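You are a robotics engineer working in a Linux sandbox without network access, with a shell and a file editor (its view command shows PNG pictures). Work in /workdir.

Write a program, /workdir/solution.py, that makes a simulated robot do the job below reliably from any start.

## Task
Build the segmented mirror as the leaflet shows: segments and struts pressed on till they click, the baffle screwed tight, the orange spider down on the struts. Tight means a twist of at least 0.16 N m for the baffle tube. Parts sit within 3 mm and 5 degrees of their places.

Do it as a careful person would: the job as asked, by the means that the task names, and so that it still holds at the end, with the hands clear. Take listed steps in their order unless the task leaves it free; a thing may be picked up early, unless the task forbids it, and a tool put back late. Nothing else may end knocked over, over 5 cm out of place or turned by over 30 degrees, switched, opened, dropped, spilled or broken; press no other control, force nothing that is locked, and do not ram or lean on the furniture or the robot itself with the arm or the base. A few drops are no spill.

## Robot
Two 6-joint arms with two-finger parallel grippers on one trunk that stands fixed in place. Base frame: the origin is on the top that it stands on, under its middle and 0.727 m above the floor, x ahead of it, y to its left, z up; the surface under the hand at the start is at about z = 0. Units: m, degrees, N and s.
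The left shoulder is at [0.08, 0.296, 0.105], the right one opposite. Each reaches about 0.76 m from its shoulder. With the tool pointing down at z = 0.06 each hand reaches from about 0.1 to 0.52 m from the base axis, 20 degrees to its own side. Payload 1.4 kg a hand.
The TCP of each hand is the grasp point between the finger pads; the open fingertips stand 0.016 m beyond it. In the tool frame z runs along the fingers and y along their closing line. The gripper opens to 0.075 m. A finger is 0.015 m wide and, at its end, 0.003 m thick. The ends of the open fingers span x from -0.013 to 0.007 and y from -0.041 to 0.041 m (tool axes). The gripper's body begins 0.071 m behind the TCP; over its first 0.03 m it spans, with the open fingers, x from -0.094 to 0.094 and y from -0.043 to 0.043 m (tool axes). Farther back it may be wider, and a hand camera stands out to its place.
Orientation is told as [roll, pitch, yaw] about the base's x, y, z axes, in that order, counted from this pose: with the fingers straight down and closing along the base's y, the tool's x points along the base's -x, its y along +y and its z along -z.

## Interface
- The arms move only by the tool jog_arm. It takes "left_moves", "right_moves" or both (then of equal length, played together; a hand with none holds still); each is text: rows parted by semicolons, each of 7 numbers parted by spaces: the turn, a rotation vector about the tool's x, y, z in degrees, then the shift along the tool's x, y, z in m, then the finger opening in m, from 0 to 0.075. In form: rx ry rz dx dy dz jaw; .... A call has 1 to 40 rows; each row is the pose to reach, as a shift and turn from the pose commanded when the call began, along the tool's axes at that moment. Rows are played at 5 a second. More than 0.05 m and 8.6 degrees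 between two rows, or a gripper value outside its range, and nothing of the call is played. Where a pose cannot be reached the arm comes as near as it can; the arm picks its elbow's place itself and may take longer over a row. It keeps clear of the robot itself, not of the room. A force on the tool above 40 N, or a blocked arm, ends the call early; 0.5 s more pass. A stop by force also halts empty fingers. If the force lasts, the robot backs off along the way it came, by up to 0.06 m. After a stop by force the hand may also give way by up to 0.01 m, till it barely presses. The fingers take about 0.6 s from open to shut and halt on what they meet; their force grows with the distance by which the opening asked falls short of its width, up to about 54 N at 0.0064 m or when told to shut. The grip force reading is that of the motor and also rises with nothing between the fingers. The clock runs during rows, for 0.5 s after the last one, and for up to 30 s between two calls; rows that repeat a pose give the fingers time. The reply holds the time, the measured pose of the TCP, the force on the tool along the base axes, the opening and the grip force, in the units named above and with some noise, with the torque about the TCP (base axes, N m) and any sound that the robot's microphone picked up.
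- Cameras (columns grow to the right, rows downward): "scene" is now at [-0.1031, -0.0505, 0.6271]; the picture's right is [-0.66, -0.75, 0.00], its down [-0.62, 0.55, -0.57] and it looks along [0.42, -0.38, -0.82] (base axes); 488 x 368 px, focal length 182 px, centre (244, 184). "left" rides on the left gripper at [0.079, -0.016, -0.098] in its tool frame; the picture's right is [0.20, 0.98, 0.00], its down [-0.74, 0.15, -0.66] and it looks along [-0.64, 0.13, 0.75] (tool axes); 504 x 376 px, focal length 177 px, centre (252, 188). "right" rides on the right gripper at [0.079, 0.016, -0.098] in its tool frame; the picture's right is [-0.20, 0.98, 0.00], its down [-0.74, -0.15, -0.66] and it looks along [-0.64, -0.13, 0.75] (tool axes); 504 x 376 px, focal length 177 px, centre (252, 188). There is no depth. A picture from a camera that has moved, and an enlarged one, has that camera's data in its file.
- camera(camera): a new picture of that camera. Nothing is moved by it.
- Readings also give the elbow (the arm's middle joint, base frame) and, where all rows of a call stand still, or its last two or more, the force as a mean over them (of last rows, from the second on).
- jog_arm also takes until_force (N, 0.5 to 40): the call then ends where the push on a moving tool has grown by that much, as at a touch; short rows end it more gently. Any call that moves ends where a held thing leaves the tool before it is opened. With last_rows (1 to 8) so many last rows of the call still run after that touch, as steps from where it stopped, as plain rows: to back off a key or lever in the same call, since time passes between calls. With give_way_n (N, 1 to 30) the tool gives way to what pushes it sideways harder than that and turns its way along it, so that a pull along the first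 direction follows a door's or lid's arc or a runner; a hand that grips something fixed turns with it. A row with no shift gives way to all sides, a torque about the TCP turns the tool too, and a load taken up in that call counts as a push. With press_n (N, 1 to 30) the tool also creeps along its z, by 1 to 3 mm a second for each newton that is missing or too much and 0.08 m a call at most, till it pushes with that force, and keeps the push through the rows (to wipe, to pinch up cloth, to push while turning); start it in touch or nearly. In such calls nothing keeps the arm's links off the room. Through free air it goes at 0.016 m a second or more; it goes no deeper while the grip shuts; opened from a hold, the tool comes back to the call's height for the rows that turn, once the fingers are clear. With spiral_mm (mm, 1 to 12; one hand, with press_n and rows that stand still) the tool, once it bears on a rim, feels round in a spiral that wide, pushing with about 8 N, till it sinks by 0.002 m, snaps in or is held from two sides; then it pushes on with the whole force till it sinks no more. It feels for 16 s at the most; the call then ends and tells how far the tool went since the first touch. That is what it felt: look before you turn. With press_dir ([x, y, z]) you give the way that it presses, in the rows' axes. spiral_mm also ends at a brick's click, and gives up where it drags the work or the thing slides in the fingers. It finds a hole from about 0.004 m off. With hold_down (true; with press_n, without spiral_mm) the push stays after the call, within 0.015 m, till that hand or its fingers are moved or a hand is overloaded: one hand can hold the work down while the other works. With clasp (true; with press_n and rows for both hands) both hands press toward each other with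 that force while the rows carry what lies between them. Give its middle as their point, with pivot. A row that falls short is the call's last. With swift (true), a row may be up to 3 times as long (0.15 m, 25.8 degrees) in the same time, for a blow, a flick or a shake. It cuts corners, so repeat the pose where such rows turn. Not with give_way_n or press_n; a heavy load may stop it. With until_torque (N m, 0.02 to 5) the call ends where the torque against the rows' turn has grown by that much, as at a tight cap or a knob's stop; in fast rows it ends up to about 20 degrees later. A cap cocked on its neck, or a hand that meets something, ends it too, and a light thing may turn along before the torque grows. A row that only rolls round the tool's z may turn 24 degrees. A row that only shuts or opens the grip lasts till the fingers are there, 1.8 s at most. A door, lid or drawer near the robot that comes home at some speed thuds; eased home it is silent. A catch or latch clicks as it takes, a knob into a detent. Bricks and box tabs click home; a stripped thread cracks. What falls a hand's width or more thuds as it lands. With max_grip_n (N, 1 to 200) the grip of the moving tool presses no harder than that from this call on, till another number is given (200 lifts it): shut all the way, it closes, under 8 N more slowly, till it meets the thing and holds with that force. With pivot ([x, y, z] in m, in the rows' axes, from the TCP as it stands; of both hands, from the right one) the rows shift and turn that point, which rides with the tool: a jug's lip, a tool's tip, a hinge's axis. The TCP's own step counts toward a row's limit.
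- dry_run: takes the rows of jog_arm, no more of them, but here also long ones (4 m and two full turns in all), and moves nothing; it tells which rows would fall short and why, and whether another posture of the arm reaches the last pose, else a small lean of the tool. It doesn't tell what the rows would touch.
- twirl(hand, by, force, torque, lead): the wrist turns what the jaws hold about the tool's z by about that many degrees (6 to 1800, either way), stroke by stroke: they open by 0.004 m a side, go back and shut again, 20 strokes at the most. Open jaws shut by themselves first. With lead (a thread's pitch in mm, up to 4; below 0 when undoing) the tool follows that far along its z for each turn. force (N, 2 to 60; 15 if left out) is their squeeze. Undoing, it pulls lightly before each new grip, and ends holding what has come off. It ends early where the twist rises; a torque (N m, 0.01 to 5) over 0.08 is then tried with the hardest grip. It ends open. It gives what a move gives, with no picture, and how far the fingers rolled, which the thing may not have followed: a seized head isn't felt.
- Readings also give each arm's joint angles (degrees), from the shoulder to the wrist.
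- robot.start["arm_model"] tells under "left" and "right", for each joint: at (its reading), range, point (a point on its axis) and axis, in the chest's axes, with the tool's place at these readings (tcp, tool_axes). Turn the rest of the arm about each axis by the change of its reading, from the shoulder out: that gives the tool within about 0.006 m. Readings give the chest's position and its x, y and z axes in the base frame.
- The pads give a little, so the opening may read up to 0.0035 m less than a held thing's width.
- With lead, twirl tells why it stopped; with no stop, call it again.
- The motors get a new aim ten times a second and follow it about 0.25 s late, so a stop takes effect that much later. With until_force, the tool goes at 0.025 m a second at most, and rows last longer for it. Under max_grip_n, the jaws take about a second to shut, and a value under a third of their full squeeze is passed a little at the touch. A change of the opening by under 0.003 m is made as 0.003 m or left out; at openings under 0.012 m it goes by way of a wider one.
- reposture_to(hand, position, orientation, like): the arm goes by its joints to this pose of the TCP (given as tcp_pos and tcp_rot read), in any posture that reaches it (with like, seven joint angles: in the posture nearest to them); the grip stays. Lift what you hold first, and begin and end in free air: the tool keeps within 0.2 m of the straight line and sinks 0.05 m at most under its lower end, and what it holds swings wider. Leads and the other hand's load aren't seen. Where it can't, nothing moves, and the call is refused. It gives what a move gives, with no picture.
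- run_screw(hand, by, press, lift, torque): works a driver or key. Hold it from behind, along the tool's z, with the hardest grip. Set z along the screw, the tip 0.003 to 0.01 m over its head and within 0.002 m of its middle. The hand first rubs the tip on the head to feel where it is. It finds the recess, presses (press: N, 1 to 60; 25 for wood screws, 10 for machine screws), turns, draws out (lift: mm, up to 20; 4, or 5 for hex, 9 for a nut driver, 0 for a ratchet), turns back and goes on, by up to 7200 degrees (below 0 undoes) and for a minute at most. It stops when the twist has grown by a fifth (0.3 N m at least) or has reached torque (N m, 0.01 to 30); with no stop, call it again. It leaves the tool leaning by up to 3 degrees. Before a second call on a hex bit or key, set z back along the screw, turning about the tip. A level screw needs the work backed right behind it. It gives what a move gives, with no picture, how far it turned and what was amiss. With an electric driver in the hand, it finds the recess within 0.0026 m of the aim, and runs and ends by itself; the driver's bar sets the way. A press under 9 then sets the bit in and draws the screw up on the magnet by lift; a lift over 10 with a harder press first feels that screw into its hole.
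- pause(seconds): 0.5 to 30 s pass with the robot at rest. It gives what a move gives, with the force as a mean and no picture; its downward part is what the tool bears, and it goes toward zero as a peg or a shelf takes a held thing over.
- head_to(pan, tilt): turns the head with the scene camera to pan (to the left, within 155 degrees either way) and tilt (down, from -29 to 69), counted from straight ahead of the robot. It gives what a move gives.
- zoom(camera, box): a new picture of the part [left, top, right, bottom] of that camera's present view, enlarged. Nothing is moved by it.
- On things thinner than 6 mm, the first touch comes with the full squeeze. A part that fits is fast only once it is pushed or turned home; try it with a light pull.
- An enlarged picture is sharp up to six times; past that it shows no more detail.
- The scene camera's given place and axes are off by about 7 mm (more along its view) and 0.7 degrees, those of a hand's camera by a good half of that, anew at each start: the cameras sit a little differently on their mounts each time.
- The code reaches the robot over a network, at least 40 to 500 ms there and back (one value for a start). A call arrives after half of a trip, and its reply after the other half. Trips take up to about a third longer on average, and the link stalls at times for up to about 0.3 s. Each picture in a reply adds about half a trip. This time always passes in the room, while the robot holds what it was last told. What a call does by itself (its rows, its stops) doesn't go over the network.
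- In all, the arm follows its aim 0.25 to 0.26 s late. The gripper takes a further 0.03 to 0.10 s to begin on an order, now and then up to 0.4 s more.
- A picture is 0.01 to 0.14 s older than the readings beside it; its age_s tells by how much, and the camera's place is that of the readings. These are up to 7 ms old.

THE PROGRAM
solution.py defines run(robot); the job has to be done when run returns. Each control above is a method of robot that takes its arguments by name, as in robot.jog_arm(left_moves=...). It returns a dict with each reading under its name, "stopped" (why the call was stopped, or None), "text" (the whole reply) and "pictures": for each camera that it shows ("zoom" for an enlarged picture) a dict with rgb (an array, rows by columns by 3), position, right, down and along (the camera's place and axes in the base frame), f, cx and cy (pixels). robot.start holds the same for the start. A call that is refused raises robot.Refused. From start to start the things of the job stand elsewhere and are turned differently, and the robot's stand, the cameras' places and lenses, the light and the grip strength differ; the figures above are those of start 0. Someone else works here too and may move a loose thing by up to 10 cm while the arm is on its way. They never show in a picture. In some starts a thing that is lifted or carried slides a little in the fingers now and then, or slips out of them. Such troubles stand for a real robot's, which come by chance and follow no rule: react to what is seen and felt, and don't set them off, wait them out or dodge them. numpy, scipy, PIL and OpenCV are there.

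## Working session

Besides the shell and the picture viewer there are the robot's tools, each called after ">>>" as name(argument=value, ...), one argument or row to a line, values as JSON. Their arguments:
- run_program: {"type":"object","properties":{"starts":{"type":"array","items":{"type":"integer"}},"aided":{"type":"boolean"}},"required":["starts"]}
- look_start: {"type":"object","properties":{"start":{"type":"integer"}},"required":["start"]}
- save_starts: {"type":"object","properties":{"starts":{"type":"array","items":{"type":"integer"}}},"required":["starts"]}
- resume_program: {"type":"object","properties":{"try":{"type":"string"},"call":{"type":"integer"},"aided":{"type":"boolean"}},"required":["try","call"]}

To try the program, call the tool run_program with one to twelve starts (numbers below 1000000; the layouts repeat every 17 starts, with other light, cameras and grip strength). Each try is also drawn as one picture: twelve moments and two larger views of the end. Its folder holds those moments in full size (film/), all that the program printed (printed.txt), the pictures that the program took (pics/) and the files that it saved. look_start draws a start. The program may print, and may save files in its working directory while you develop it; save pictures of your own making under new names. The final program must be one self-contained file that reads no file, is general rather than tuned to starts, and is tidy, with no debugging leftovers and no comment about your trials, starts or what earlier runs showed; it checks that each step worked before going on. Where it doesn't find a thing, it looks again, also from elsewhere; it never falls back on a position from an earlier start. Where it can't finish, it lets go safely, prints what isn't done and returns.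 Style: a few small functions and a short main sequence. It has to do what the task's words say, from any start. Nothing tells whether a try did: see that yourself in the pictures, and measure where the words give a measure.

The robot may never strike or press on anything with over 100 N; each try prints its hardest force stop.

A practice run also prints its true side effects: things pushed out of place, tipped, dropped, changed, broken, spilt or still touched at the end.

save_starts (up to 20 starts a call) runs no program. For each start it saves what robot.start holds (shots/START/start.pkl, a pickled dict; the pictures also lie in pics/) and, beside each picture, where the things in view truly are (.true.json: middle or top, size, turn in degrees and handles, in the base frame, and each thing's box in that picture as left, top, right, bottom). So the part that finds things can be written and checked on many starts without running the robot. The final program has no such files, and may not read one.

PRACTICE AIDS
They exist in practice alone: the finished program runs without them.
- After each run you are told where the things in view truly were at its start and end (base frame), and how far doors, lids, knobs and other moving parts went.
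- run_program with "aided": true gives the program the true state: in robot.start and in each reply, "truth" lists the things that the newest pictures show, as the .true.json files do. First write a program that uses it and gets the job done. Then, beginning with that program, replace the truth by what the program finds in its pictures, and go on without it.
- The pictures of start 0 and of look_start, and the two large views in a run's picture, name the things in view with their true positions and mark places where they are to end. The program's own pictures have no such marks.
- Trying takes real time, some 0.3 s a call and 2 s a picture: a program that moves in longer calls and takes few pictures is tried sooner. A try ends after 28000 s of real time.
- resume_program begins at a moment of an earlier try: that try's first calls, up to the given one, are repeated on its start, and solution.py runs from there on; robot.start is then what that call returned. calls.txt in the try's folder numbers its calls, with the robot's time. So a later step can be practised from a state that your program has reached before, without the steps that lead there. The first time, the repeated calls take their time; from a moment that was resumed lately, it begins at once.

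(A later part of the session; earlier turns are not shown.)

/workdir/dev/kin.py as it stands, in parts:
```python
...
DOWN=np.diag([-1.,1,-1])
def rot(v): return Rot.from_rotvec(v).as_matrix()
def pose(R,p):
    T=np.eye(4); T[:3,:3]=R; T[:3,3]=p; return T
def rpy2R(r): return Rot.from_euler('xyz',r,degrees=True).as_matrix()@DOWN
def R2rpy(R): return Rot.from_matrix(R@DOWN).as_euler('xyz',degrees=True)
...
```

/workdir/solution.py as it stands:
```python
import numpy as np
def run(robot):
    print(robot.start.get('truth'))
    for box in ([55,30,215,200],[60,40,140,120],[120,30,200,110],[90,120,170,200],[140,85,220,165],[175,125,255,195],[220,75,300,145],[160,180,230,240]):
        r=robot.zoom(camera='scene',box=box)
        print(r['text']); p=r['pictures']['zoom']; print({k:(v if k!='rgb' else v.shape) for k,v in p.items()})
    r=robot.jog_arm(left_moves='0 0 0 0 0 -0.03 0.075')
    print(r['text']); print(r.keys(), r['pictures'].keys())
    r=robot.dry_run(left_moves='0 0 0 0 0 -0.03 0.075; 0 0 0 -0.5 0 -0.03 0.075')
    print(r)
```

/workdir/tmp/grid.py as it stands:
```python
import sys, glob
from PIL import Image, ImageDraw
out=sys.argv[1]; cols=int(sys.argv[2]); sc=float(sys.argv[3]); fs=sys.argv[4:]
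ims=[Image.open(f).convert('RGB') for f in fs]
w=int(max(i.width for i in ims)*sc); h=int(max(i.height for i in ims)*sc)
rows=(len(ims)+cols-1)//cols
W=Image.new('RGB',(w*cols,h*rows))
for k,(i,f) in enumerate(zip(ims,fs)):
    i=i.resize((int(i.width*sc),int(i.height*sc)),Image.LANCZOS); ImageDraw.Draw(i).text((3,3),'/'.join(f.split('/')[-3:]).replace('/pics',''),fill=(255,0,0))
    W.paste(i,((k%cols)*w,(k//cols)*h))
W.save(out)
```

View /workdir/tmp/a.png

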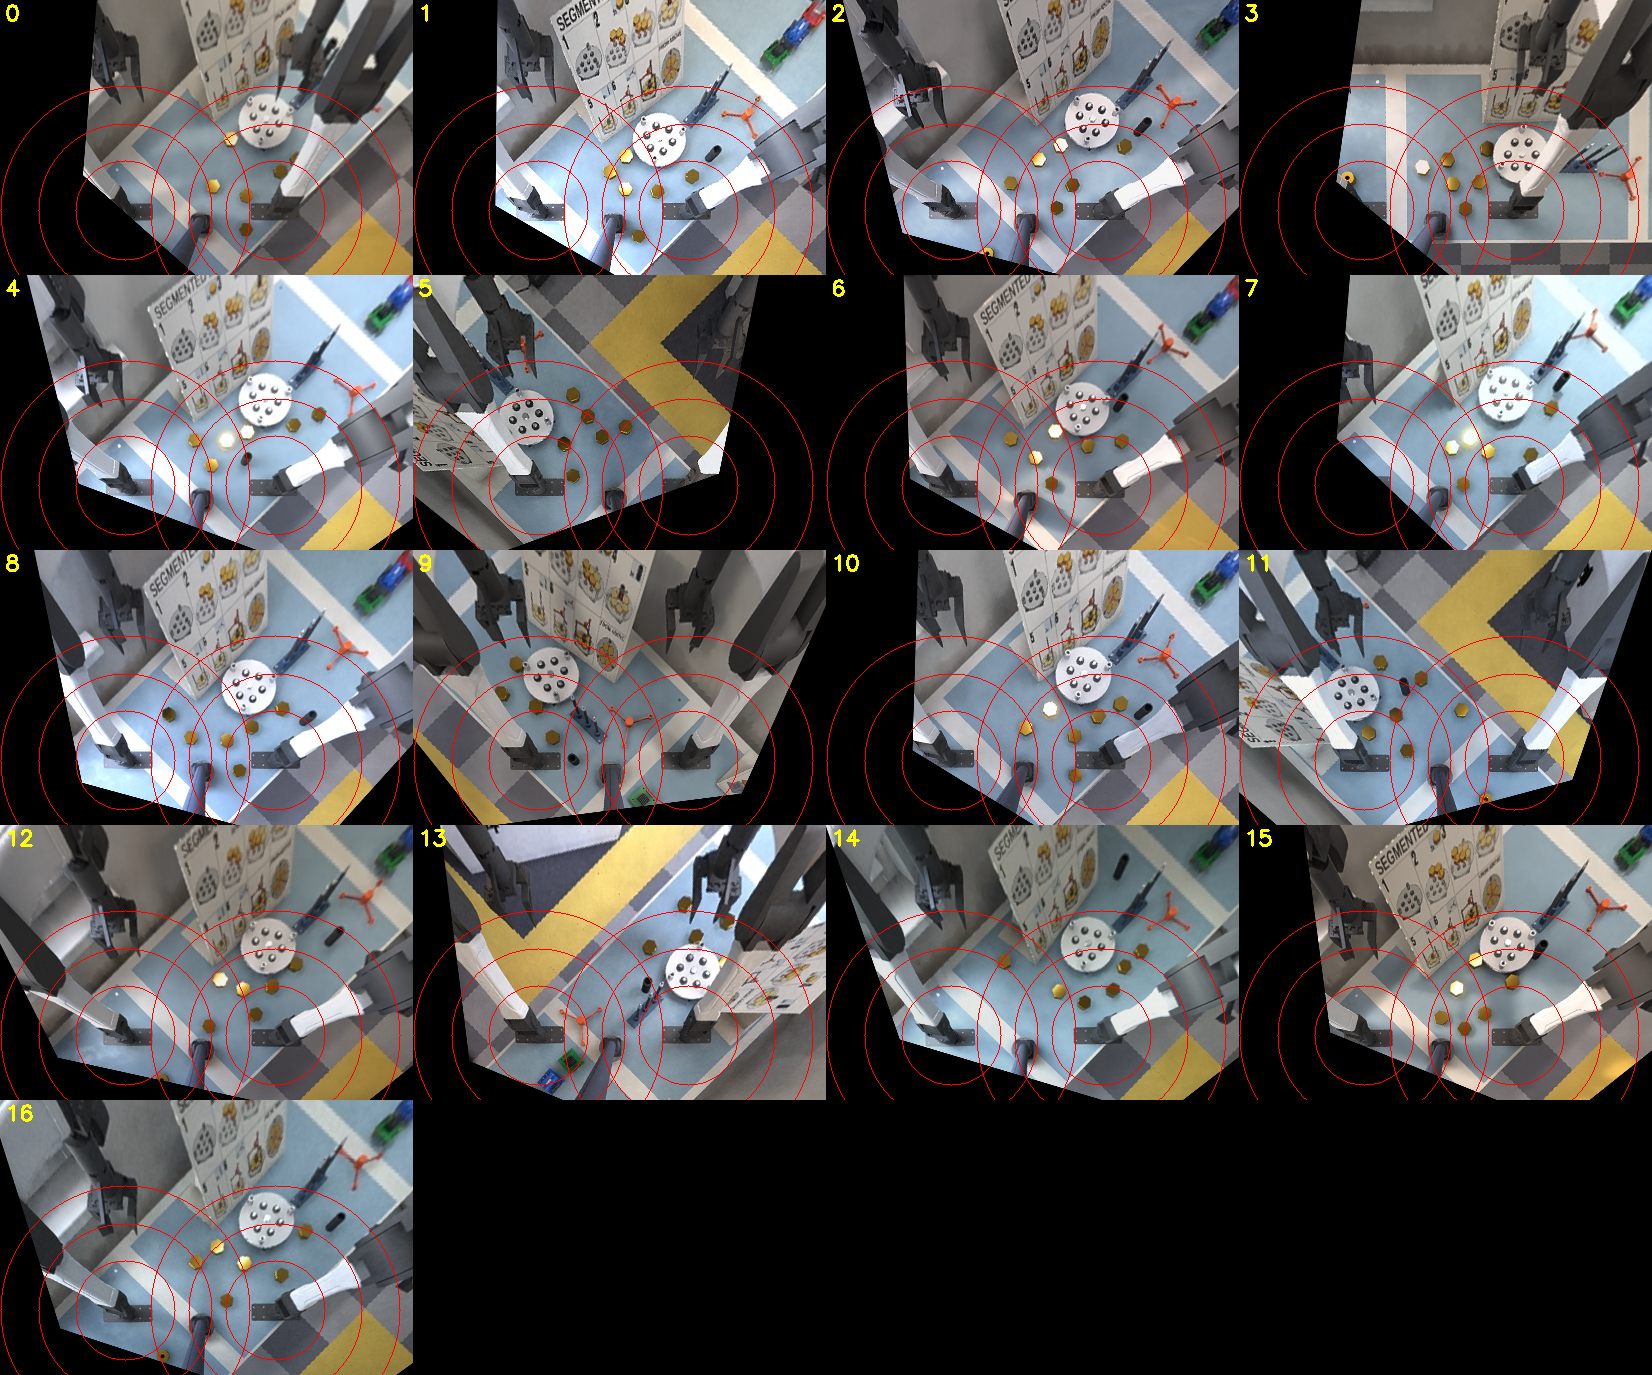

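```bash
cd /workdir; cat > dev/exp_base.py <<'E'
import pickle
LOG=[]
class Arm:
    def __init__(s,robot,side):
        s.r=robot; s.side=side; s.last=robot.start; s.cmd=s.read(); s.jaw=0.075
    def read(s,r=None):
        r=r or s.last
        return pose(rpy2R(r[s.side+'_tcp_rot']),r[s.side+'_tcp_pos'])
    def note(s,r,tag=''):
        s.last=r
        LOG.append(dict(tag=tag,cmd=s.cmd.copy(),**{k:v for k,v in r.items() if k!='pictures'}))
        e=np.linalg.inv(s.cmd)@s.read()
        extra=[l for l in r['text'].split('\n') if not l.startswith(('left_','right_','chest','head','clock')) and 'joints allow' not in l]
        print(tag,r['clock'],'pos',r[s.side+'_tcp_pos'],'err',np.round(1e3*(s.read()[:3,3]-s.cmd[:3,3]),1),np.round(np.degrees(Rot.from_matrix(e[:3,:3]).as_rotvec()),1),'F',r[s.side+'_contact_force'],'q',r[s.side+'_joint angles'],'w',r[s.side+'_gripper_width'],r[s.side+'_finger_force'],r['stopped'],extra)
        return r
    def rows(s,T,jaw,step=0.03,ang=6,hold=1):
        D=np.linalg.inv(s.cmd)@T; rv=np.degrees(Rot.from_matrix(D[:3,:3]).as_rotvec())
        n=int(max(1,np.ceil(np.linalg.norm(D[:3,3])/step),np.ceil(np.linalg.norm(rv)/ang)))
        ts=list(np.arange(1,n+1)/n)+[1]*hold
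        return ';'.join(' '.join('%.5f'%x for x in [*(rv*t),*(D[:3,3]*t),jaw]) for t in ts)
    def go(s,T,jaw=None,tag='go',step=0.03,ang=6,hold=1,**kw):
        if jaw is not None: s.jaw=jaw
        r=s.r.jog_arm(**{s.side+'_moves':s.rows(T,s.jaw,step,ang,hold)},**kw); s.cmd=T.copy()
        return s.note(r,tag)
    def rep(s,T):
        r=s.r.reposture_to(hand=s.side,position=[float(x) for x in T[:3,3]],orientation=[float(x) for x in R2rpy(T[:3,:3])]); s.cmd=T.copy()
        return s.note(r,'rep')
    def pic(s,cam=None,box=None):
        cam=cam or s.side
        r=s.r.zoom(camera=cam,box=box) if box else s.r.camera(camera=cam)
        p=list(r['pictures'].values())[0]
        LOG.append(dict(tag='pic',cam=cam,pic=p,last={k:v for k,v in s.last.items() if k!='pictures'},truth=r.get('truth')))
        return p
def tool(p,yaw=0,tilt=0,base=(0.06,-0.3)):
    a=np.arctan2(p[1]-base[1],p[0]-base[0])
    return pose(rot([0,0,a])@rot([0,-np.radians(tilt),0])@rot([0,0,np.radians(yaw)])@DOWN,p)
def save(): pickle.dump(LOG,open('log.pkl','wb'))
E
cat > tmp/e.py <<'E'
def run(robot):
    a=Arm(robot,'right')
    T=a.cmd.copy(); T[2,3]=0.15; a.go(T)
    a.rep(tool([0.27,-0.36,0.15],0,10))
    a.go(tool([0.29,-0.23,0.13],0,0)); a.pic()
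    c=np.array([0.32,-0.22,0])
    for dp,yaw,tilt in [((-.03,0,.09),0,0),((0,0,.075),0,0),((0,0,.09),45,0),((0,0,.09),90,0),((0,0,.09),0,0),((0,0,.09),-45,0),((0,0,.09),-90,0),((0,0,.09),0,0),((0,0,.1),0,20),((0,0,.1),0,40),((0,0,.17),0,25),((-0.06,0,.09),0,0)]:
        a.go(tool(c+dp,yaw,tilt)); a.pic()
        if yaw in (90,-90) or tilt==40: a.pic('scene',[150,50,310,200])
    T=a.cmd.copy()
    for ax in range(3):
        for d in [0.001,0.002,0.003,0.005,0.008,0.005,0.002,0,-0.002,0]:
            U=T.copy(); U[ax,3]+=d; a.go(U,tag=f'ax{ax} {d}')
    a.pic(); a.pic(box=[126,0,378,188]); a.pic(box=[168,100,336,226])
    for j in [0.05,0.03,0.012,0]:
        a.go(T,jaw=j,hold=4); a.pic()
    save()
E
cat dev/kin.py dev/exp_base.py tmp/e.py > solution.py
```

```text
(no output)
```

>>> run_program(
  starts=[1],
)

```text
start 1: the program ran to its end; ended at 78 s after 72 calls; force stops 0; side effects: none; picture: runs/003_start1/film.png
truly, at the start (base frame, m): secondary mirror spider middle [0.429, -0.556, 0.014], turned 114.0 degrees; mirror segment middle [0.282, -0.052, 0.008], turned -124.0 degrees; mirror segment middle [0.219, 0.014, 0.008], turned -151.0 degrees; mirror segment middle [0.2, -0.321, 0.008], turned 29.0 degrees; mirror segment middle [0.149, -0.048, 0.008], turned 2.0 degrees; mirror segment middle [-0.042, -0.1, 0.008], turned -137.0 degrees; mirror segment middle [0.139, -0.179, 0.008], turned -74.0 degrees; baffle tube middle [0.279, -0.395, 0.028], turned 179.0 degrees; carbon strut middle [0.442, -0.329, 0.069], turned -45.0 degrees; carbon strut middle [0.477, -0.364, 0.069], turned -45.0 degrees; carbon strut middle [0.513, -0.4, 0.069], turned -45.0 degrees; leaflet middle [0.542, -0.062, 0.133], turned -53.0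 degrees
truly, at the end (base frame, m): secondary mirror spider middle [0.429, -0.556, 0.014], turned 114.0 degrees; mirror segment middle [0.282, -0.052, 0.008], turned -124.0 degrees; mirror segment middle [0.219, 0.014, 0.008], turned -151.0 degrees; mirror segment middle [0.2, -0.321, 0.008], turned 29.0 degrees; mirror segment middle [0.149, -0.048, 0.008], turned 2.0 degrees; mirror segment middle [-0.042, -0.1, 0.008], turned -137.0 degrees; mirror segment middle [0.139, -0.179, 0.008], turned -74.0 degrees; baffle tube middle [0.279, -0.395, 0.028], turned 179.0 degrees; carbon strut middle [0.442, -0.329, 0.069], turned -45.0 degrees; carbon strut middle [0.477, -0.364, 0.069], turned -45.0 degrees; carbon strut middle [0.513, -0.4, 0.069], turned -45.0 degrees; leaflet middle [0.542, -0.062, 0.133], turned -53.0 degrees
, 67.3, 90.2, -0.2] w 0.075 0.0 None []
ax1 0 57.8 pos [0.2609, -0.2217, 0.0902] err [ 0.9 -1.7  0.2] [ 0.2 -0.2  0.1] F [-2.8, -0.8, -0.9] q [21.5, -2.3, 0.0, 114.7, 67.4, 90.2, -0.1] w 0.075 0.0 None []
ax2 0.001 58.9 pos [0.261, -0.2217, 0.0903] err [ 1.  -1.7 -0.7] [ 0.2 -0.2  0.1] F [-1.1, 0.4, -1.9] q [21.5, -2.3, 0.0, 114.7, 67.4, 90.2, -0.1] w 0.075 0.0 None []
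ax2 0.002 60.0 pos [0.2612, -0.2212, 0.0918] err [ 1.2 -1.2 -0.2] [ 0.2 -0.3  0.1] F [-1.7, 0.1, -0.9] q [21.6, -2.3, 0.0, 114.4, 67.6, 90.2, -0.1] w 0.075 0.0 None []
ax2 0.003 61.1 pos [0.2613, -0.2212, 0.0918] err [ 1.3 -1.2 -1.2] [ 0.2 -0.3  0.1] F [-0.7, -0.9, -0.4] q [21.6, -2.3, 0.0, 114.4, 67.6, 90.2, -0.1] w 0.075 0.1 None []
ax2 0.005 62.2 pos [0.2602, -0.2215, 0.0939] err [ 0.2 -1.5 -1.1] [ 0.2 -0.1  0. ] F [0.8, 0.3, -2.1] q [21.6, -2.4, 0.0, 114.0, 68.3, 90.2, -0.1] w 0.075 0.1 None []
ax2 0.008 63.3 pos [0.2611, -0.2206, 0.0974] err [ 1.1 -0.6 -0.6] [ 0.2 -0.2  0. ] F [0.4, -1.5, -1.8] q [21.7, -2.4, 0.0, 113.1, 69.1, 90.2, -0.1] w 0.075 0.1 None []
ax2 0.005 64.4 pos [0.2604, -0.221, 0.0954] err [ 0.4 -1.   0.4] [0.2 0.  0. ] F [1.6, 0.2, 1.3] q [21.7, -2.3, 0.0, 113.6, 68.7, 90.2, -0.1] w 0.075 0.0 None []
ax2 0.002 65.5 pos [0.2603, -0.2216, 0.0933] err [ 0.3 -1.6  1.3] [0.2 0.  0.1] F [0.4, 0.6, 1.2] q [21.6, -2.3, 0.0, 114.1, 68.2, 90.2, -0.1] w 0.075 0.0 None []
ax2 0 66.5 pos [0.2604, -0.2213, 0.0903] err [ 0.4 -1.3  0.3] [0.2 0.  0.1] F [1.9, 1.4, 1.9] q [21.6, -2.2, 0.0, 114.7, 67.6, 90.2, -0.1] w 0.075 0.0 None []
ax2 -0.002 67.6 pos [0.2603, -0.2216, 0.089] err [ 0.3 -1.6  1. ] [0.2 0.  0.1] F [0.8, 0.2, 1.0] q [21.5, -2.2, 0.0, 114.9, 67.2, 90.2, -0.1] w 0.075 0.1 None []
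ax2 0 68.7 pos [0.2611, -0.2215, 0.0897] err [ 1.1 -1.5 -0.3] [ 0.2 -0.2  0.2] F [-1.7, -1.3, -1.9] q [21.5, -2.2, 0.0, 114.7, 67.3, 90.2, -0.1] w 0.075 0.0 None []
go 71.5 pos [0.2611, -0.2216, 0.0896] err [ 1.1 -1.6 -0.4] [ 0.1 -0.1  0.3] F [-2.9, -1.3, -1.3] q [21.4, -2.1, 0.0, 114.7, 67.3, 90.1, -0.1] w 0.0499 0.2 None []
go 73.6 pos [0.2607, -0.221, 0.0896] err [ 0.7 -1.  -0.4] [ 0.2 -0.1  0. ] F [1.6, 0.4, 1.7] q [21.6, -2.2, 0.0, 114.8, 67.3, 90.2, -0.2] w 0.0299 0.1 None []
go 75.8 pos [0.2608, -0.2211, 0.0895] err [ 0.8 -1.1 -0.5] [ 0.2 -0.1  0.1] F [0.0, -0.4, -1.3] q [21.6, -2.1, 0.0, 114.8, 67.3, 90.2, -0.1] w 0.012 0.0 None []
go 77.9 pos [0.2609, -0.2211, 0.0895] err [ 0.9 -1.1 -0.5] [ 0.2 -0.1  0.1] F [-1.2, -0.2, -0.1] q [21.6, -2.1, 0.0, 114.8, 67.3, 90.2, -0.1] w 0.0 45.7 None []
```

```bash
cd /workdir; R=runs/003_start1; ls $R $R/pics | head -30; head -38 $R/printed.txt | cut -c1-230; python3 tmp/grid.py tmp/a.png 4 0.85 $R/pics/0{01,02,03,04,05,06,07,08,09,10,11,12,13,14,15,16}_*.png
```

```text
runs/003_start1:
calls.txt
film
film.png
log.pkl
pics
printed.txt
solution.py

runs/003_start1/pics:
000_left.json
000_left.png
000_right.json
000_right.png
000_scene.json
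000_scene.png
004_right.json
004_right.png
007_right.json
007_right.png
009_right.json
009_right.png
011_right.json
011_right.png
014_right.json
014_right.png
015_zoom.json
015_zoom.png
017_right.json
017_right.png
go 1.0 pos [0.1585, -0.5395, 0.1497] err [-0.1  0.8 -0.3] [ 0.1 -0.   0. ] F [-0.8, 1.5, -2.3] q [-58.9, 1.3, 0.0, 97.8, 80.6, 90.6, -58.6] w 0.075 0.1 None []
rep 2.4 pos [0.2698, -0.3597, 0.15] err [-0.2  0.3  0. ] [-0.2  0.  -0.4] F [2.8, -2.1, 1.9] q [-15.9, -11.1, 0.0, 108.0, 73.1, 89.9, -0.4] w 0.075 0.1 None []
go 4.5 pos [0.2881, -0.229, 0.1319] err [-1.9  1.   1.9] [-0.  -0.1 -0.2] F [-3.5, -1.3, -1.9] q [17.2, 2.2, 0.0, 100.8, 76.9, 90.0, 0.2] w 0.075 0.0 None []
go 6.0 pos [0.2898, -0.2197, 0.0925] err [-0.2  0.3  2.5] [0.  0.  0.1] F [-0.4, -1.5, 0.7] q [19.2, 3.8, 0.0, 108.1, 68.1, 90.0, 0.1] w 0.075 0.0 None []
go 7.6 pos [0.3177, -0.2202, 0.0764] err [-2.3 -0.2  1.4] [-0.   0.5  0.1] F [-3.3, -0.4, -0.7] q [17.2, 10.5, 0.0, 104.3, 65.6, 90.0, 0.2] w 0.075 0.0 None []
go 10.4 pos [0.3208, -0.2206, 0.0906] err [ 0.8 -0.6  0.6] [ 0.1 -0.1  0.2] F [3.0, 2.2, 1.8] q [22.7, 7.6, 0.0, 104.3, 67.9, 90.0, -39.1] w 0.075 0.0 None []
go 13.2 pos [0.3204, -0.2202, 0.0895] err [ 0.4 -0.2 -0.5] [-0.4 -0.   0.7] F [3.5, 1.3, 0.1] q [26.2, 1.9, 0.0, 110.8, 67.7, 90.0, -80.3] w 0.075 0.1 None []
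go 17.6 pos [0.32, -0.2196, 0.0899] err [ 0.   0.4 -0.1] [ 0.1 -0.2 -0.3] F [-2.1, 0.1, -0.4] q [17.3, 9.9, 0.0, 101.8, 68.1, 90.1, -0.1] w 0.075 0.1 None []
go 20.4 pos [0.3211, -0.2203, 0.0897] err [ 1.1 -0.3 -0.3] [ 0.1  0.1 -0.4] F [3.4, 1.3, 0.5] q [11.2, 8.0, 0.0, 104.0, 68.1, 90.0, 38.7] w 0.075 0.1 None []
go 23.1 pos [0.3207, -0.2204, 0.0893] err [ 0.7 -0.4 -0.7] [-0.  -0.1 -0.3] F [2.5, 1.7, 0.7] q [7.9, 1.5, 0.0, 111.2, 67.3, 90.1, 80.5] w 0.075 0.0 None []
go 27.6 pos [0.3196, -0.2202, 0.0903] err [-0.4 -0.2  0.3] [-0.1 -0.2  0.3] F [-1.3, 0.1, 0.0] q [17.0, 9.7, 0.0, 101.8, 68.2, 89.9, 0.2] w 0.075 0.1 None []
go 29.5 pos [0.3193, -0.2196, 0.1004] err [-0.7  0.4  0.4] [-0.2  0.2  0.1] F [2.3, -0.1, 1.7] q [17.1, -8.6, 0.0, 118.0, 50.8, 89.8, 0.1] w 0.075 0.1 None []
go 31.5 pos [0.3197, -0.2194, 0.0997] err [-0.3  0.6 -0.3] [-0.3  0.2  0.2] F [2.5, 0.9, 2.1] q [17.1, -26.7, 0.0, 136.9, 30.0, 89.7, 0.1] w 0.075 0.0 None []
go 33.6 pos [0.3201, -0.2197, 0.1705] err [0.1 0.3 0.5] [ 0.  -0.3 -0.2] F [-3.7, -1.0, -3.3] q [17.2, -12.9, 0.0, 106.6, 61.1, 90.0, -0.1] w 0.075 0.0 None []
go 35.7 pos [0.2623, -0.2204, 0.0908] err [ 2.3 -0.4  0.8] [ 0.3 -0.5  0. ] F [-0.2, -2.0, 0.9] q [21.7, -2.2, 0.0, 114.6, 67.2, 90.3, -0.1] w 0.075 0.0 None []
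ax0 0.001 37.1 pos [0.262, -0.221, 0.0896] err [ 1.  -1.  -0.4] [ 0.2 -0.1  0.1] F [-1.6, 0.2, -1.2] q [21.6, -1.9, 0.0, 114.5, 67.3, 90.2, -0.1] w 0.075 0.2 None []
ax0 0.002 38.2 pos [0.2625, -0.2211, 0.0896] err [ 0.5 -1.1 -0.4] [ 0.2 -0.1  0.2] F [-2.5, -2.2, -1.2] q [21.5, -1.8, 0.0, 114.5, 67.2, 90.2, -0.1] w 0.075 0.1 None []
ax0 0.003 39.3 pos [0.2627, -0.2211, 0.0894] err [-0.3 -1.1 -0.6] [ 0.2 -0.1  0.2] F [-3.1, 0.1, -1.1] q [21.4, -1.7, 0.0, 114.4, 67.2, 90.2, -0.1] w 0.075 0.2 None []
ax0 0.005 40.4 pos [0.2652, -0.2211, 0.0897] err [ 0.2 -1.1 -0.3] [0.2 0.  0.3] F [-3.4, 0.2, -1.9] q [21.2, -1.2, 0.0, 113.9, 67.3, 90.2, -0.3] w 0.075 0.0 None []
ax0 0.008 41.5 pos [0.268, -0.2206, 0.0897] err [ 0.  -0.6 -0.3] [ 0.2 -0.1  0.3] F [-2.9, -0.4, 0.0] q [21.1, -0.7, 0.0, 113.3, 67.3, 90.2, -0.4] w 0.075 0.0 None []
ax0 0.005 42.5 pos [0.2657, -0.2209, 0.0898] err [ 0.7 -0.9 -0.2] [ 0.2 -0.1  0.1] F [2.2, 1.0, 0.1] q [21.3, -1.1, 0.0, 113.8, 67.3, 90.2, -0.4] w 0.075 0.0 None []
ax0 0.002 43.6 pos [0.2634, -0.2212, 0.0893] err [ 1.4 -1.2 -0.7] [ 0.2 -0.1  0. ] F [3.3, -0.1, 1.5] q [21.4, -1.6, 0.0, 114.3, 67.2, 90.2, -0.4] w 0.075 0.0 None []
ax0 0 44.7 pos [0.2614, -0.2217, 0.0893] err [ 1.4 -1.7 -0.7] [ 0.2 -0.1 -0.1] F [2.8, 1.1, 1.7] q [21.5, -2.1, 0.0, 114.8, 67.2, 90.2, -0.4] w 0.075 0.0 None []
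ax0 -0.002 45.8 pos [0.2593, -0.2215, 0.0892] err [ 1.3 -1.5 -0.8] [ 0.2 -0.1 -0.2] F [2.9, 0.7, 0.6] q [21.7, -2.5, 0.0, 115.2, 67.2, 90.2, -0.2] w 0.075 0.1 None []
ax0 0 46.9 pos [0.2602, -0.2206, 0.09] err [ 0.2 -0.6  0. ] [ 0.2 -0.2 -0.2] F [-1.9, -2.5, -1.1] q [21.8, -2.4, 0.0, 114.9, 67.3, 90.2, -0.1] w 0.075 0.0 None []
ax1 0.001 48.0 pos [0.2604, -0.2205, 0.0898] err [ 0.4 -1.5 -0.2] [ 0.2 -0.2 -0.2] F [-1.7, -1.9, -1.1] q [21.8, -2.3, 0.0, 114.8, 67.3, 90.2, -0.1] w 0.075 0.1 None []
ax1 0.002 49.1 pos [0.2601, -0.2192, 0.0898] err [ 0.1 -1.2 -0.2] [ 0.2 -0.2 -0.2] F [-2.2, -1.6, -0.8] q [22.1, -2.2, 0.0, 114.8, 67.3, 90.2, 0.1] w 0.075 0.0 None []
ax1 0.003 50.2 pos [0.2602, -0.2192, 0.0898] err [ 0.2 -2.2 -0.2] [ 0.2 -0.2 -0.2] F [-2.6, -2.3, -1.6] q [22.1, -2.2, 0.0, 114.7, 67.3, 90.2, 0.1] w 0.075 0.1 None []
ax1 0.005 51.3 pos [0.2606, -0.2164, 0.0898] err [ 0.6 -1.4 -0.2] [ 0.2 -0.1 -0.2] F [-3.5, -2.1, -0.1] q [22.7, -1.9, 0.0, 114.5, 67.3, 90.2, 0.6] w 0.075 0.2 None []
ax1 0.008 52.4 pos [0.26, -0.2142, 0.0899] err [ 0.  -2.2 -0.1] [ 0.2 -0.1 -0.2] F [-2.5, -1.9, -1.0] q [23.1, -1.7, 0.0, 114.3, 67.3, 90.2, 1.1] w 0.075 0.1 None []
ax1 0.005 53.5 pos [0.261, -0.2159, 0.0903] err [ 1.  -0.9  0.3] [ 0.2 -0.2  0.2] F [-0.4, 0.8, -1.1] q [22.6, -1.7, 0.0, 114.3, 67.3, 90.2, 1.0] w 0.075 0.0 None []
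ax1 0.002 54.5 pos [0.2615, -0.2198, 0.0899] err [ 1.5 -1.8 -0.1] [ 0.2 -0.1  0.3] F [3.6, 1.5, 0.7] q [21.8, -2.0, 0.0, 114.5, 67.3, 90.2, 0.3] w 0.075 0.0 None []
ax1 0 55.6 pos [0.2612, -0.2217, 0.0898] err [ 1.2 -1.7 -0.2] [ 0.2 -0.1  0.3] F [2.4, 2.0, 1.0] q [21.4, -2.1, 0.0, 114.7, 67.3, 90.2, -0.1] w 0.075 0.2 None []
ax1 -0.002 56.7 pos [0.2606, -0.2227, 0.09] err [ 0.6 -0.7  0. ] [ 0.2 -0.1  0.3] F [2.7, 1.7, 0.6] q [21.3, -2.3, 0.0, 114.9, 67.3, 90.2, -0.2] w 0.075 0.0 None []
ax1 0 57.8 pos [0.2609, -0.2217, 0.0902] err [ 0.9 -1.7  0.2] [ 0.2 -0.2  0.1] F [-2.8, -0.8, -0.9] q [21.5, -2.3, 0.0, 114.7, 67.4, 90.2, -0.1] w 0.075 0.0 None []
ax2 0.001 58.9 pos [0.261, -0.2217, 0.0903] err [ 1.  -1.7 -0.7] [ 0.2 -0.2  0.1] F [-1.1, 0.4, -1.9] q [21.5, -2.3, 0.0, 114.7, 67.4, 90.2, -0.1] w 0.075 0.0 None []
ax2 0.002 60.0 pos [0.2612, -0.2212, 0.0918] err [ 1.2 -1.2 -0.2] [ 0.2 -0.3  0.1] F [-1.7, 0.1, -0.9] q [21.6, -2.3, 0.0, 114.4, 67.6, 90.2, -0.1] w 0.075 0.0 None []
ax2 0.003 61.1 pos [0.2613, -0.2212, 0.0918] err [ 1.3 -1.2 -1.2] [ 0.2 -0.3  0.1] F [-0.7, -0.9, -0.4] q [21.6, -2.3, 0.0, 114.4, 67.6, 90.2, -0.1] w 0.075 0.1 None []Traceback (most recent call last):
  File "/workdir/tmp/grid.py", line 4, in <module>
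    ims=[Image.open(f).convert('RGB') for f in fs]
         ~~~~~~~~~~^^^
    fp = builtins.open(filename, "rb")
FileNotFoundError: [Errno 2] No such file or directory: 'runs/003_start1/pics/001_*.png'
```

View /workdir/tmp/a.png

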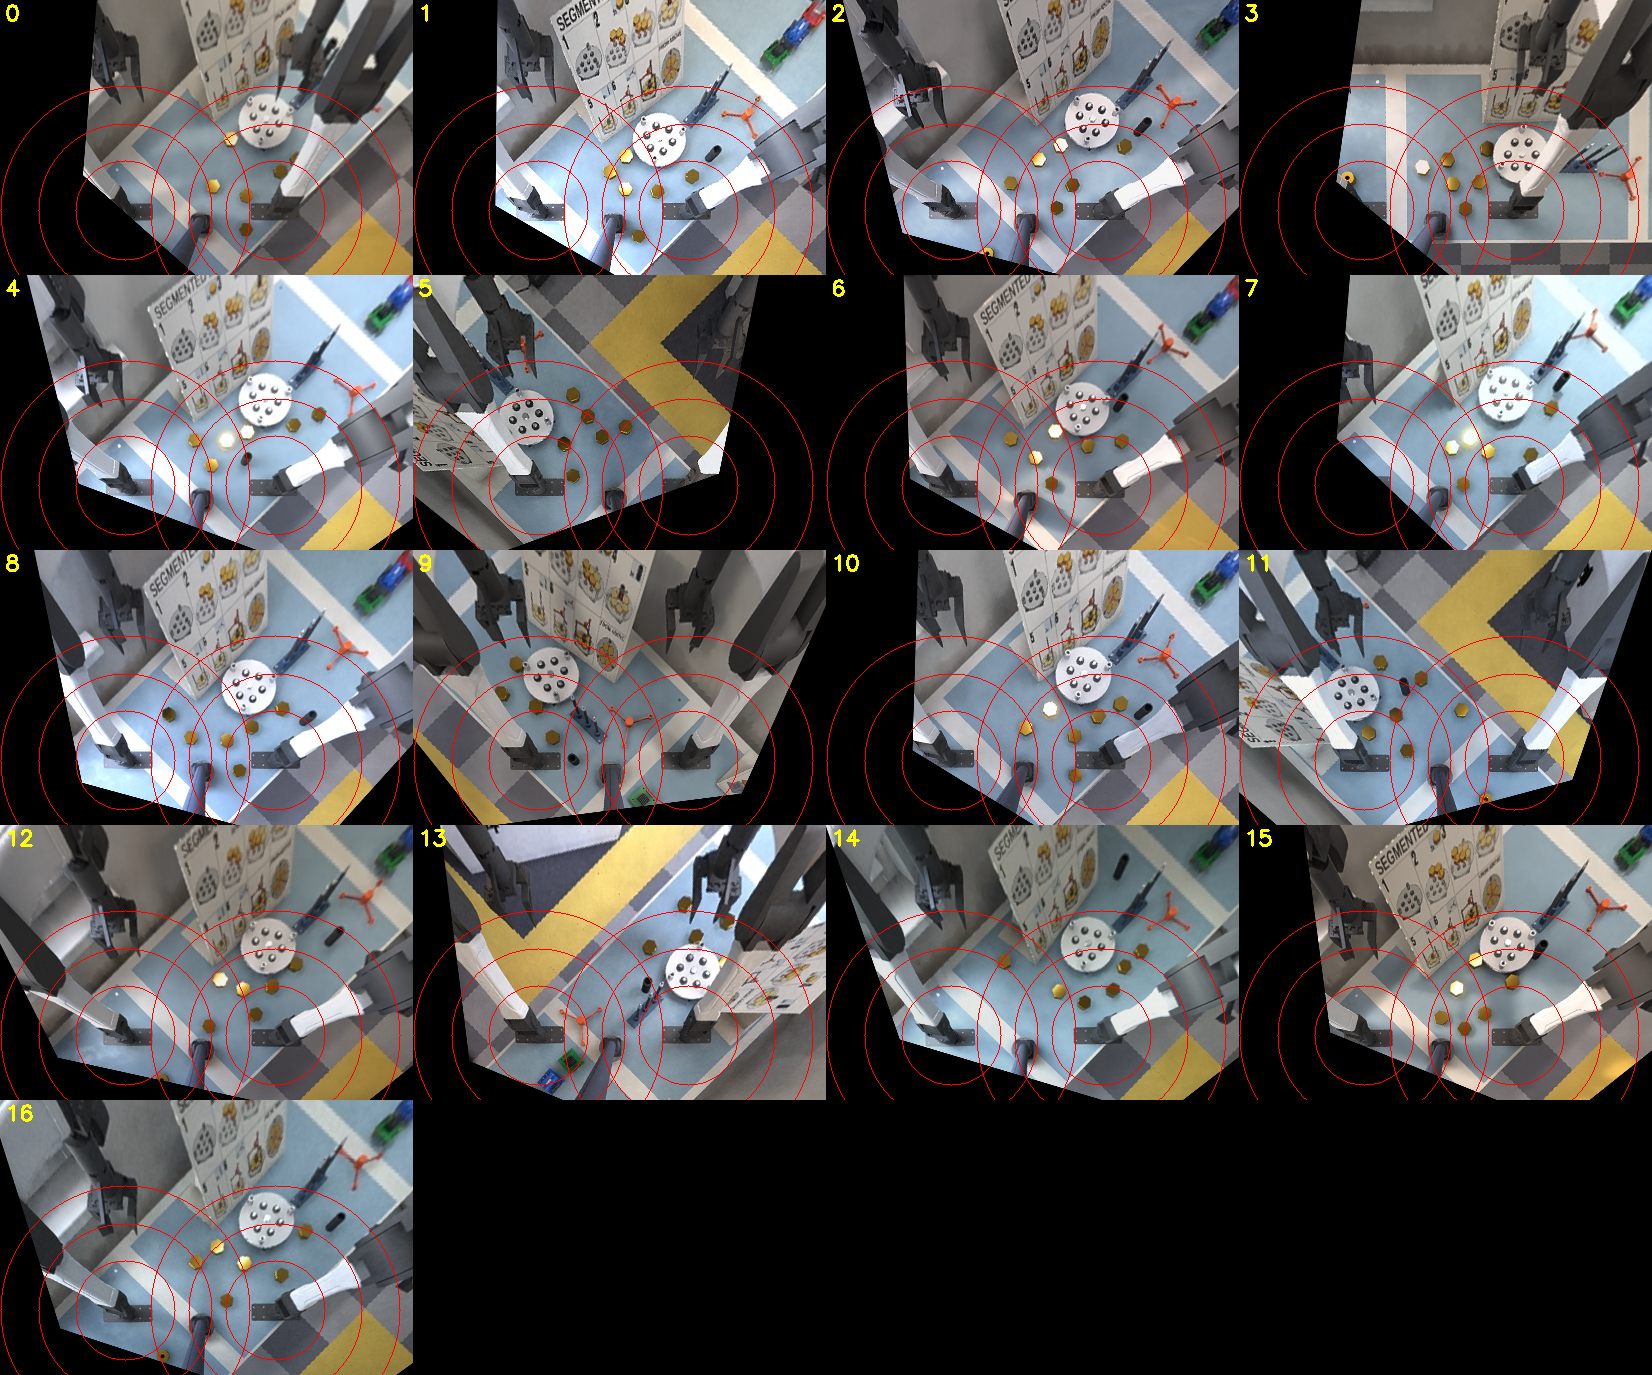

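```bash
cd /workdir; R=runs/003_start1; ls $R/pics/*.png | xargs -n1 basename | tr '\n' ' '; python3 tmp/grid.py tmp/a.png 4 0.85 $(ls $R/pics/*.png | tail -n +4 | sed -n '1p;3,10p;12,15p;20,23p' | head -16)
```

```text
000_left.png 000_right.png 000_scene.png 004_right.png 007_right.png 009_right.png 011_right.png 014_right.png 015_zoom.png 017_right.png 020_right.png 022_right.png 023_zoom.png 026_right.png 028_right.png 030_right.png 031_zoom.png 034_right.png 036_right.png 073_right.png 074_zoom.png 075_zoom.png 077_right.png 080_right.png 082_right.png 085_right.png 
```

View /workdir/tmp/a.png

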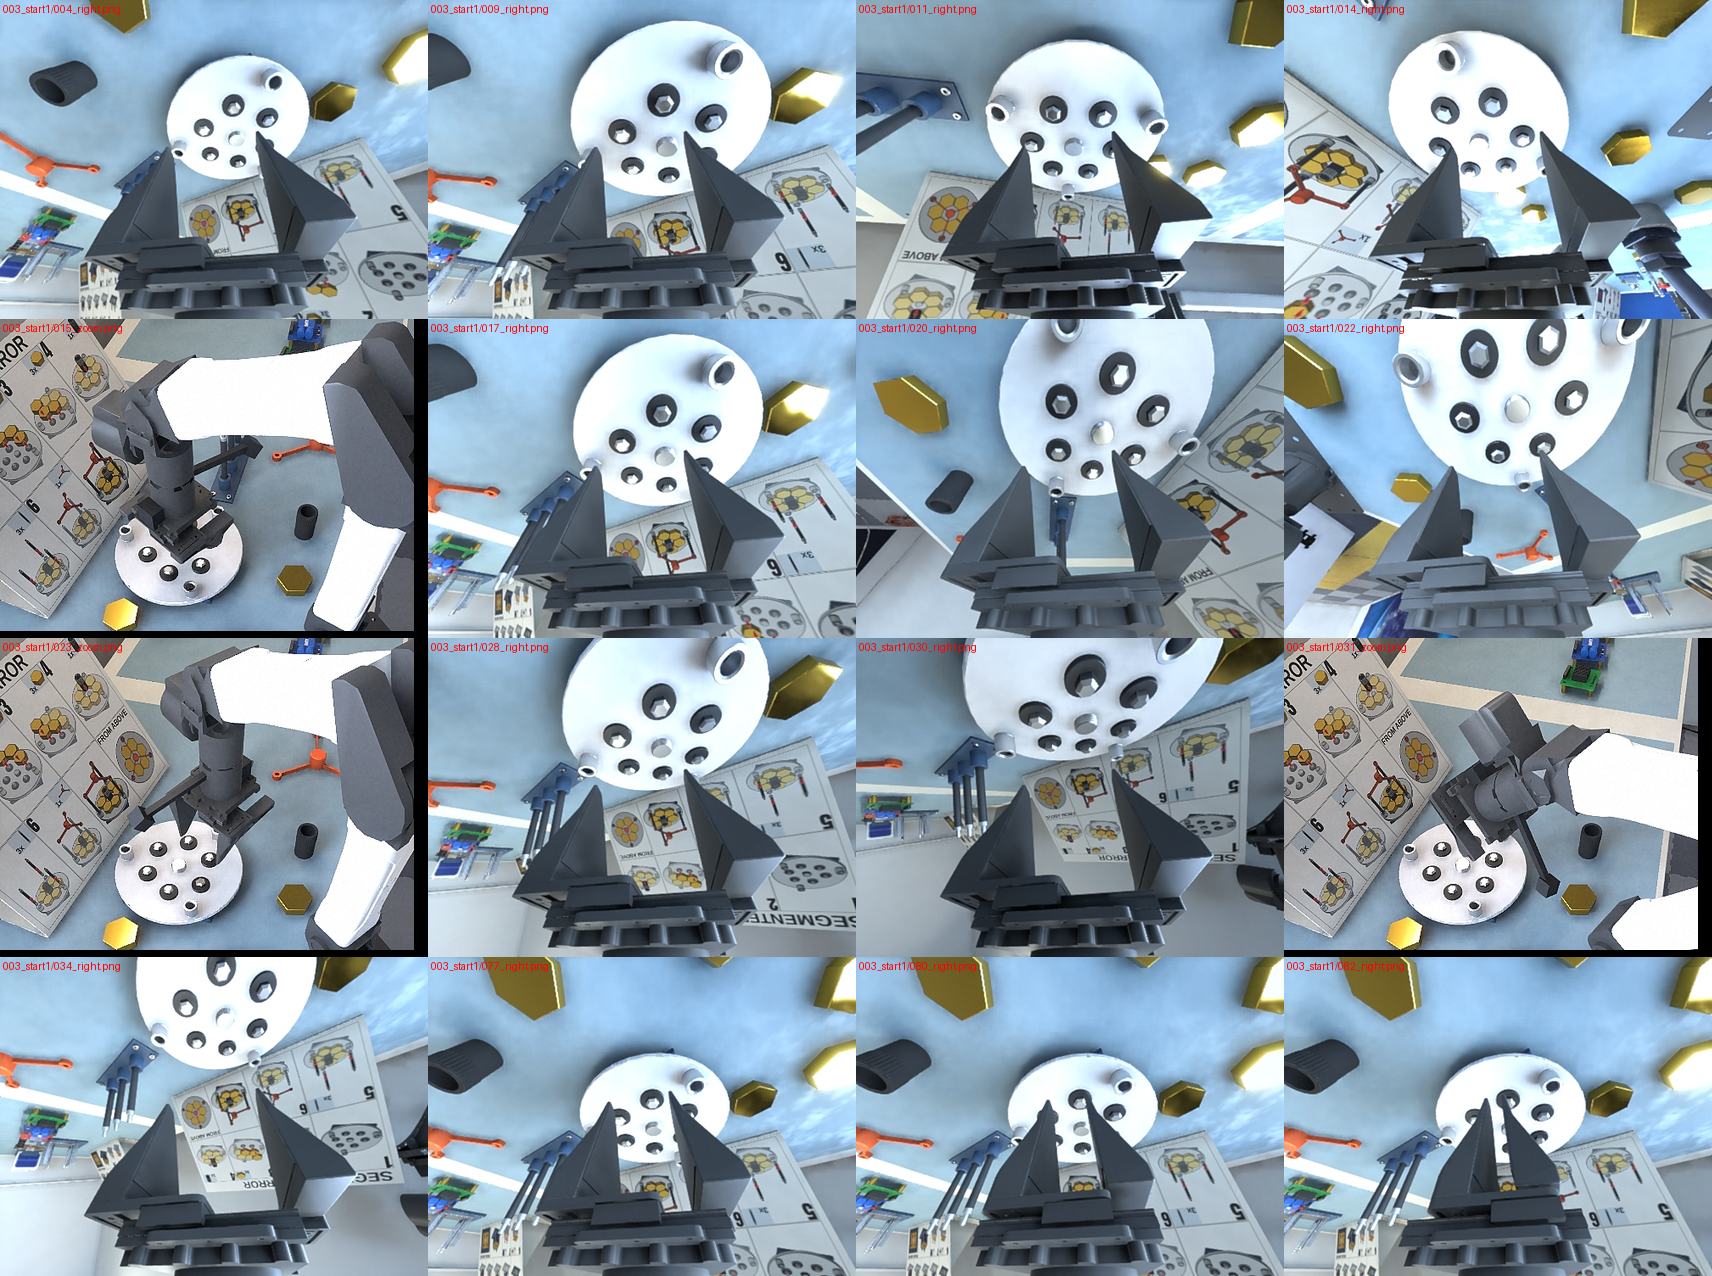

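```bash
cd /workdir; R=runs/003_start1; python3 tmp/grid.py tmp/a.png 2 1.6 $R/pics/{074_zoom,075_zoom,085_right,023_zoom}.png; cat $R/pics/075_zoom.json
```

```text
{"position": [0.1816, -0.2353, 0.1887], "right": [-0.1727, 0.985, -0.0013], "down": [0.7397, 0.1305, 0.6602], "along": [0.6504, 0.113, -0.7511], "f": 528.2, "cx": 252.0, "cy": 262.6, "age_s": 0.052}
```

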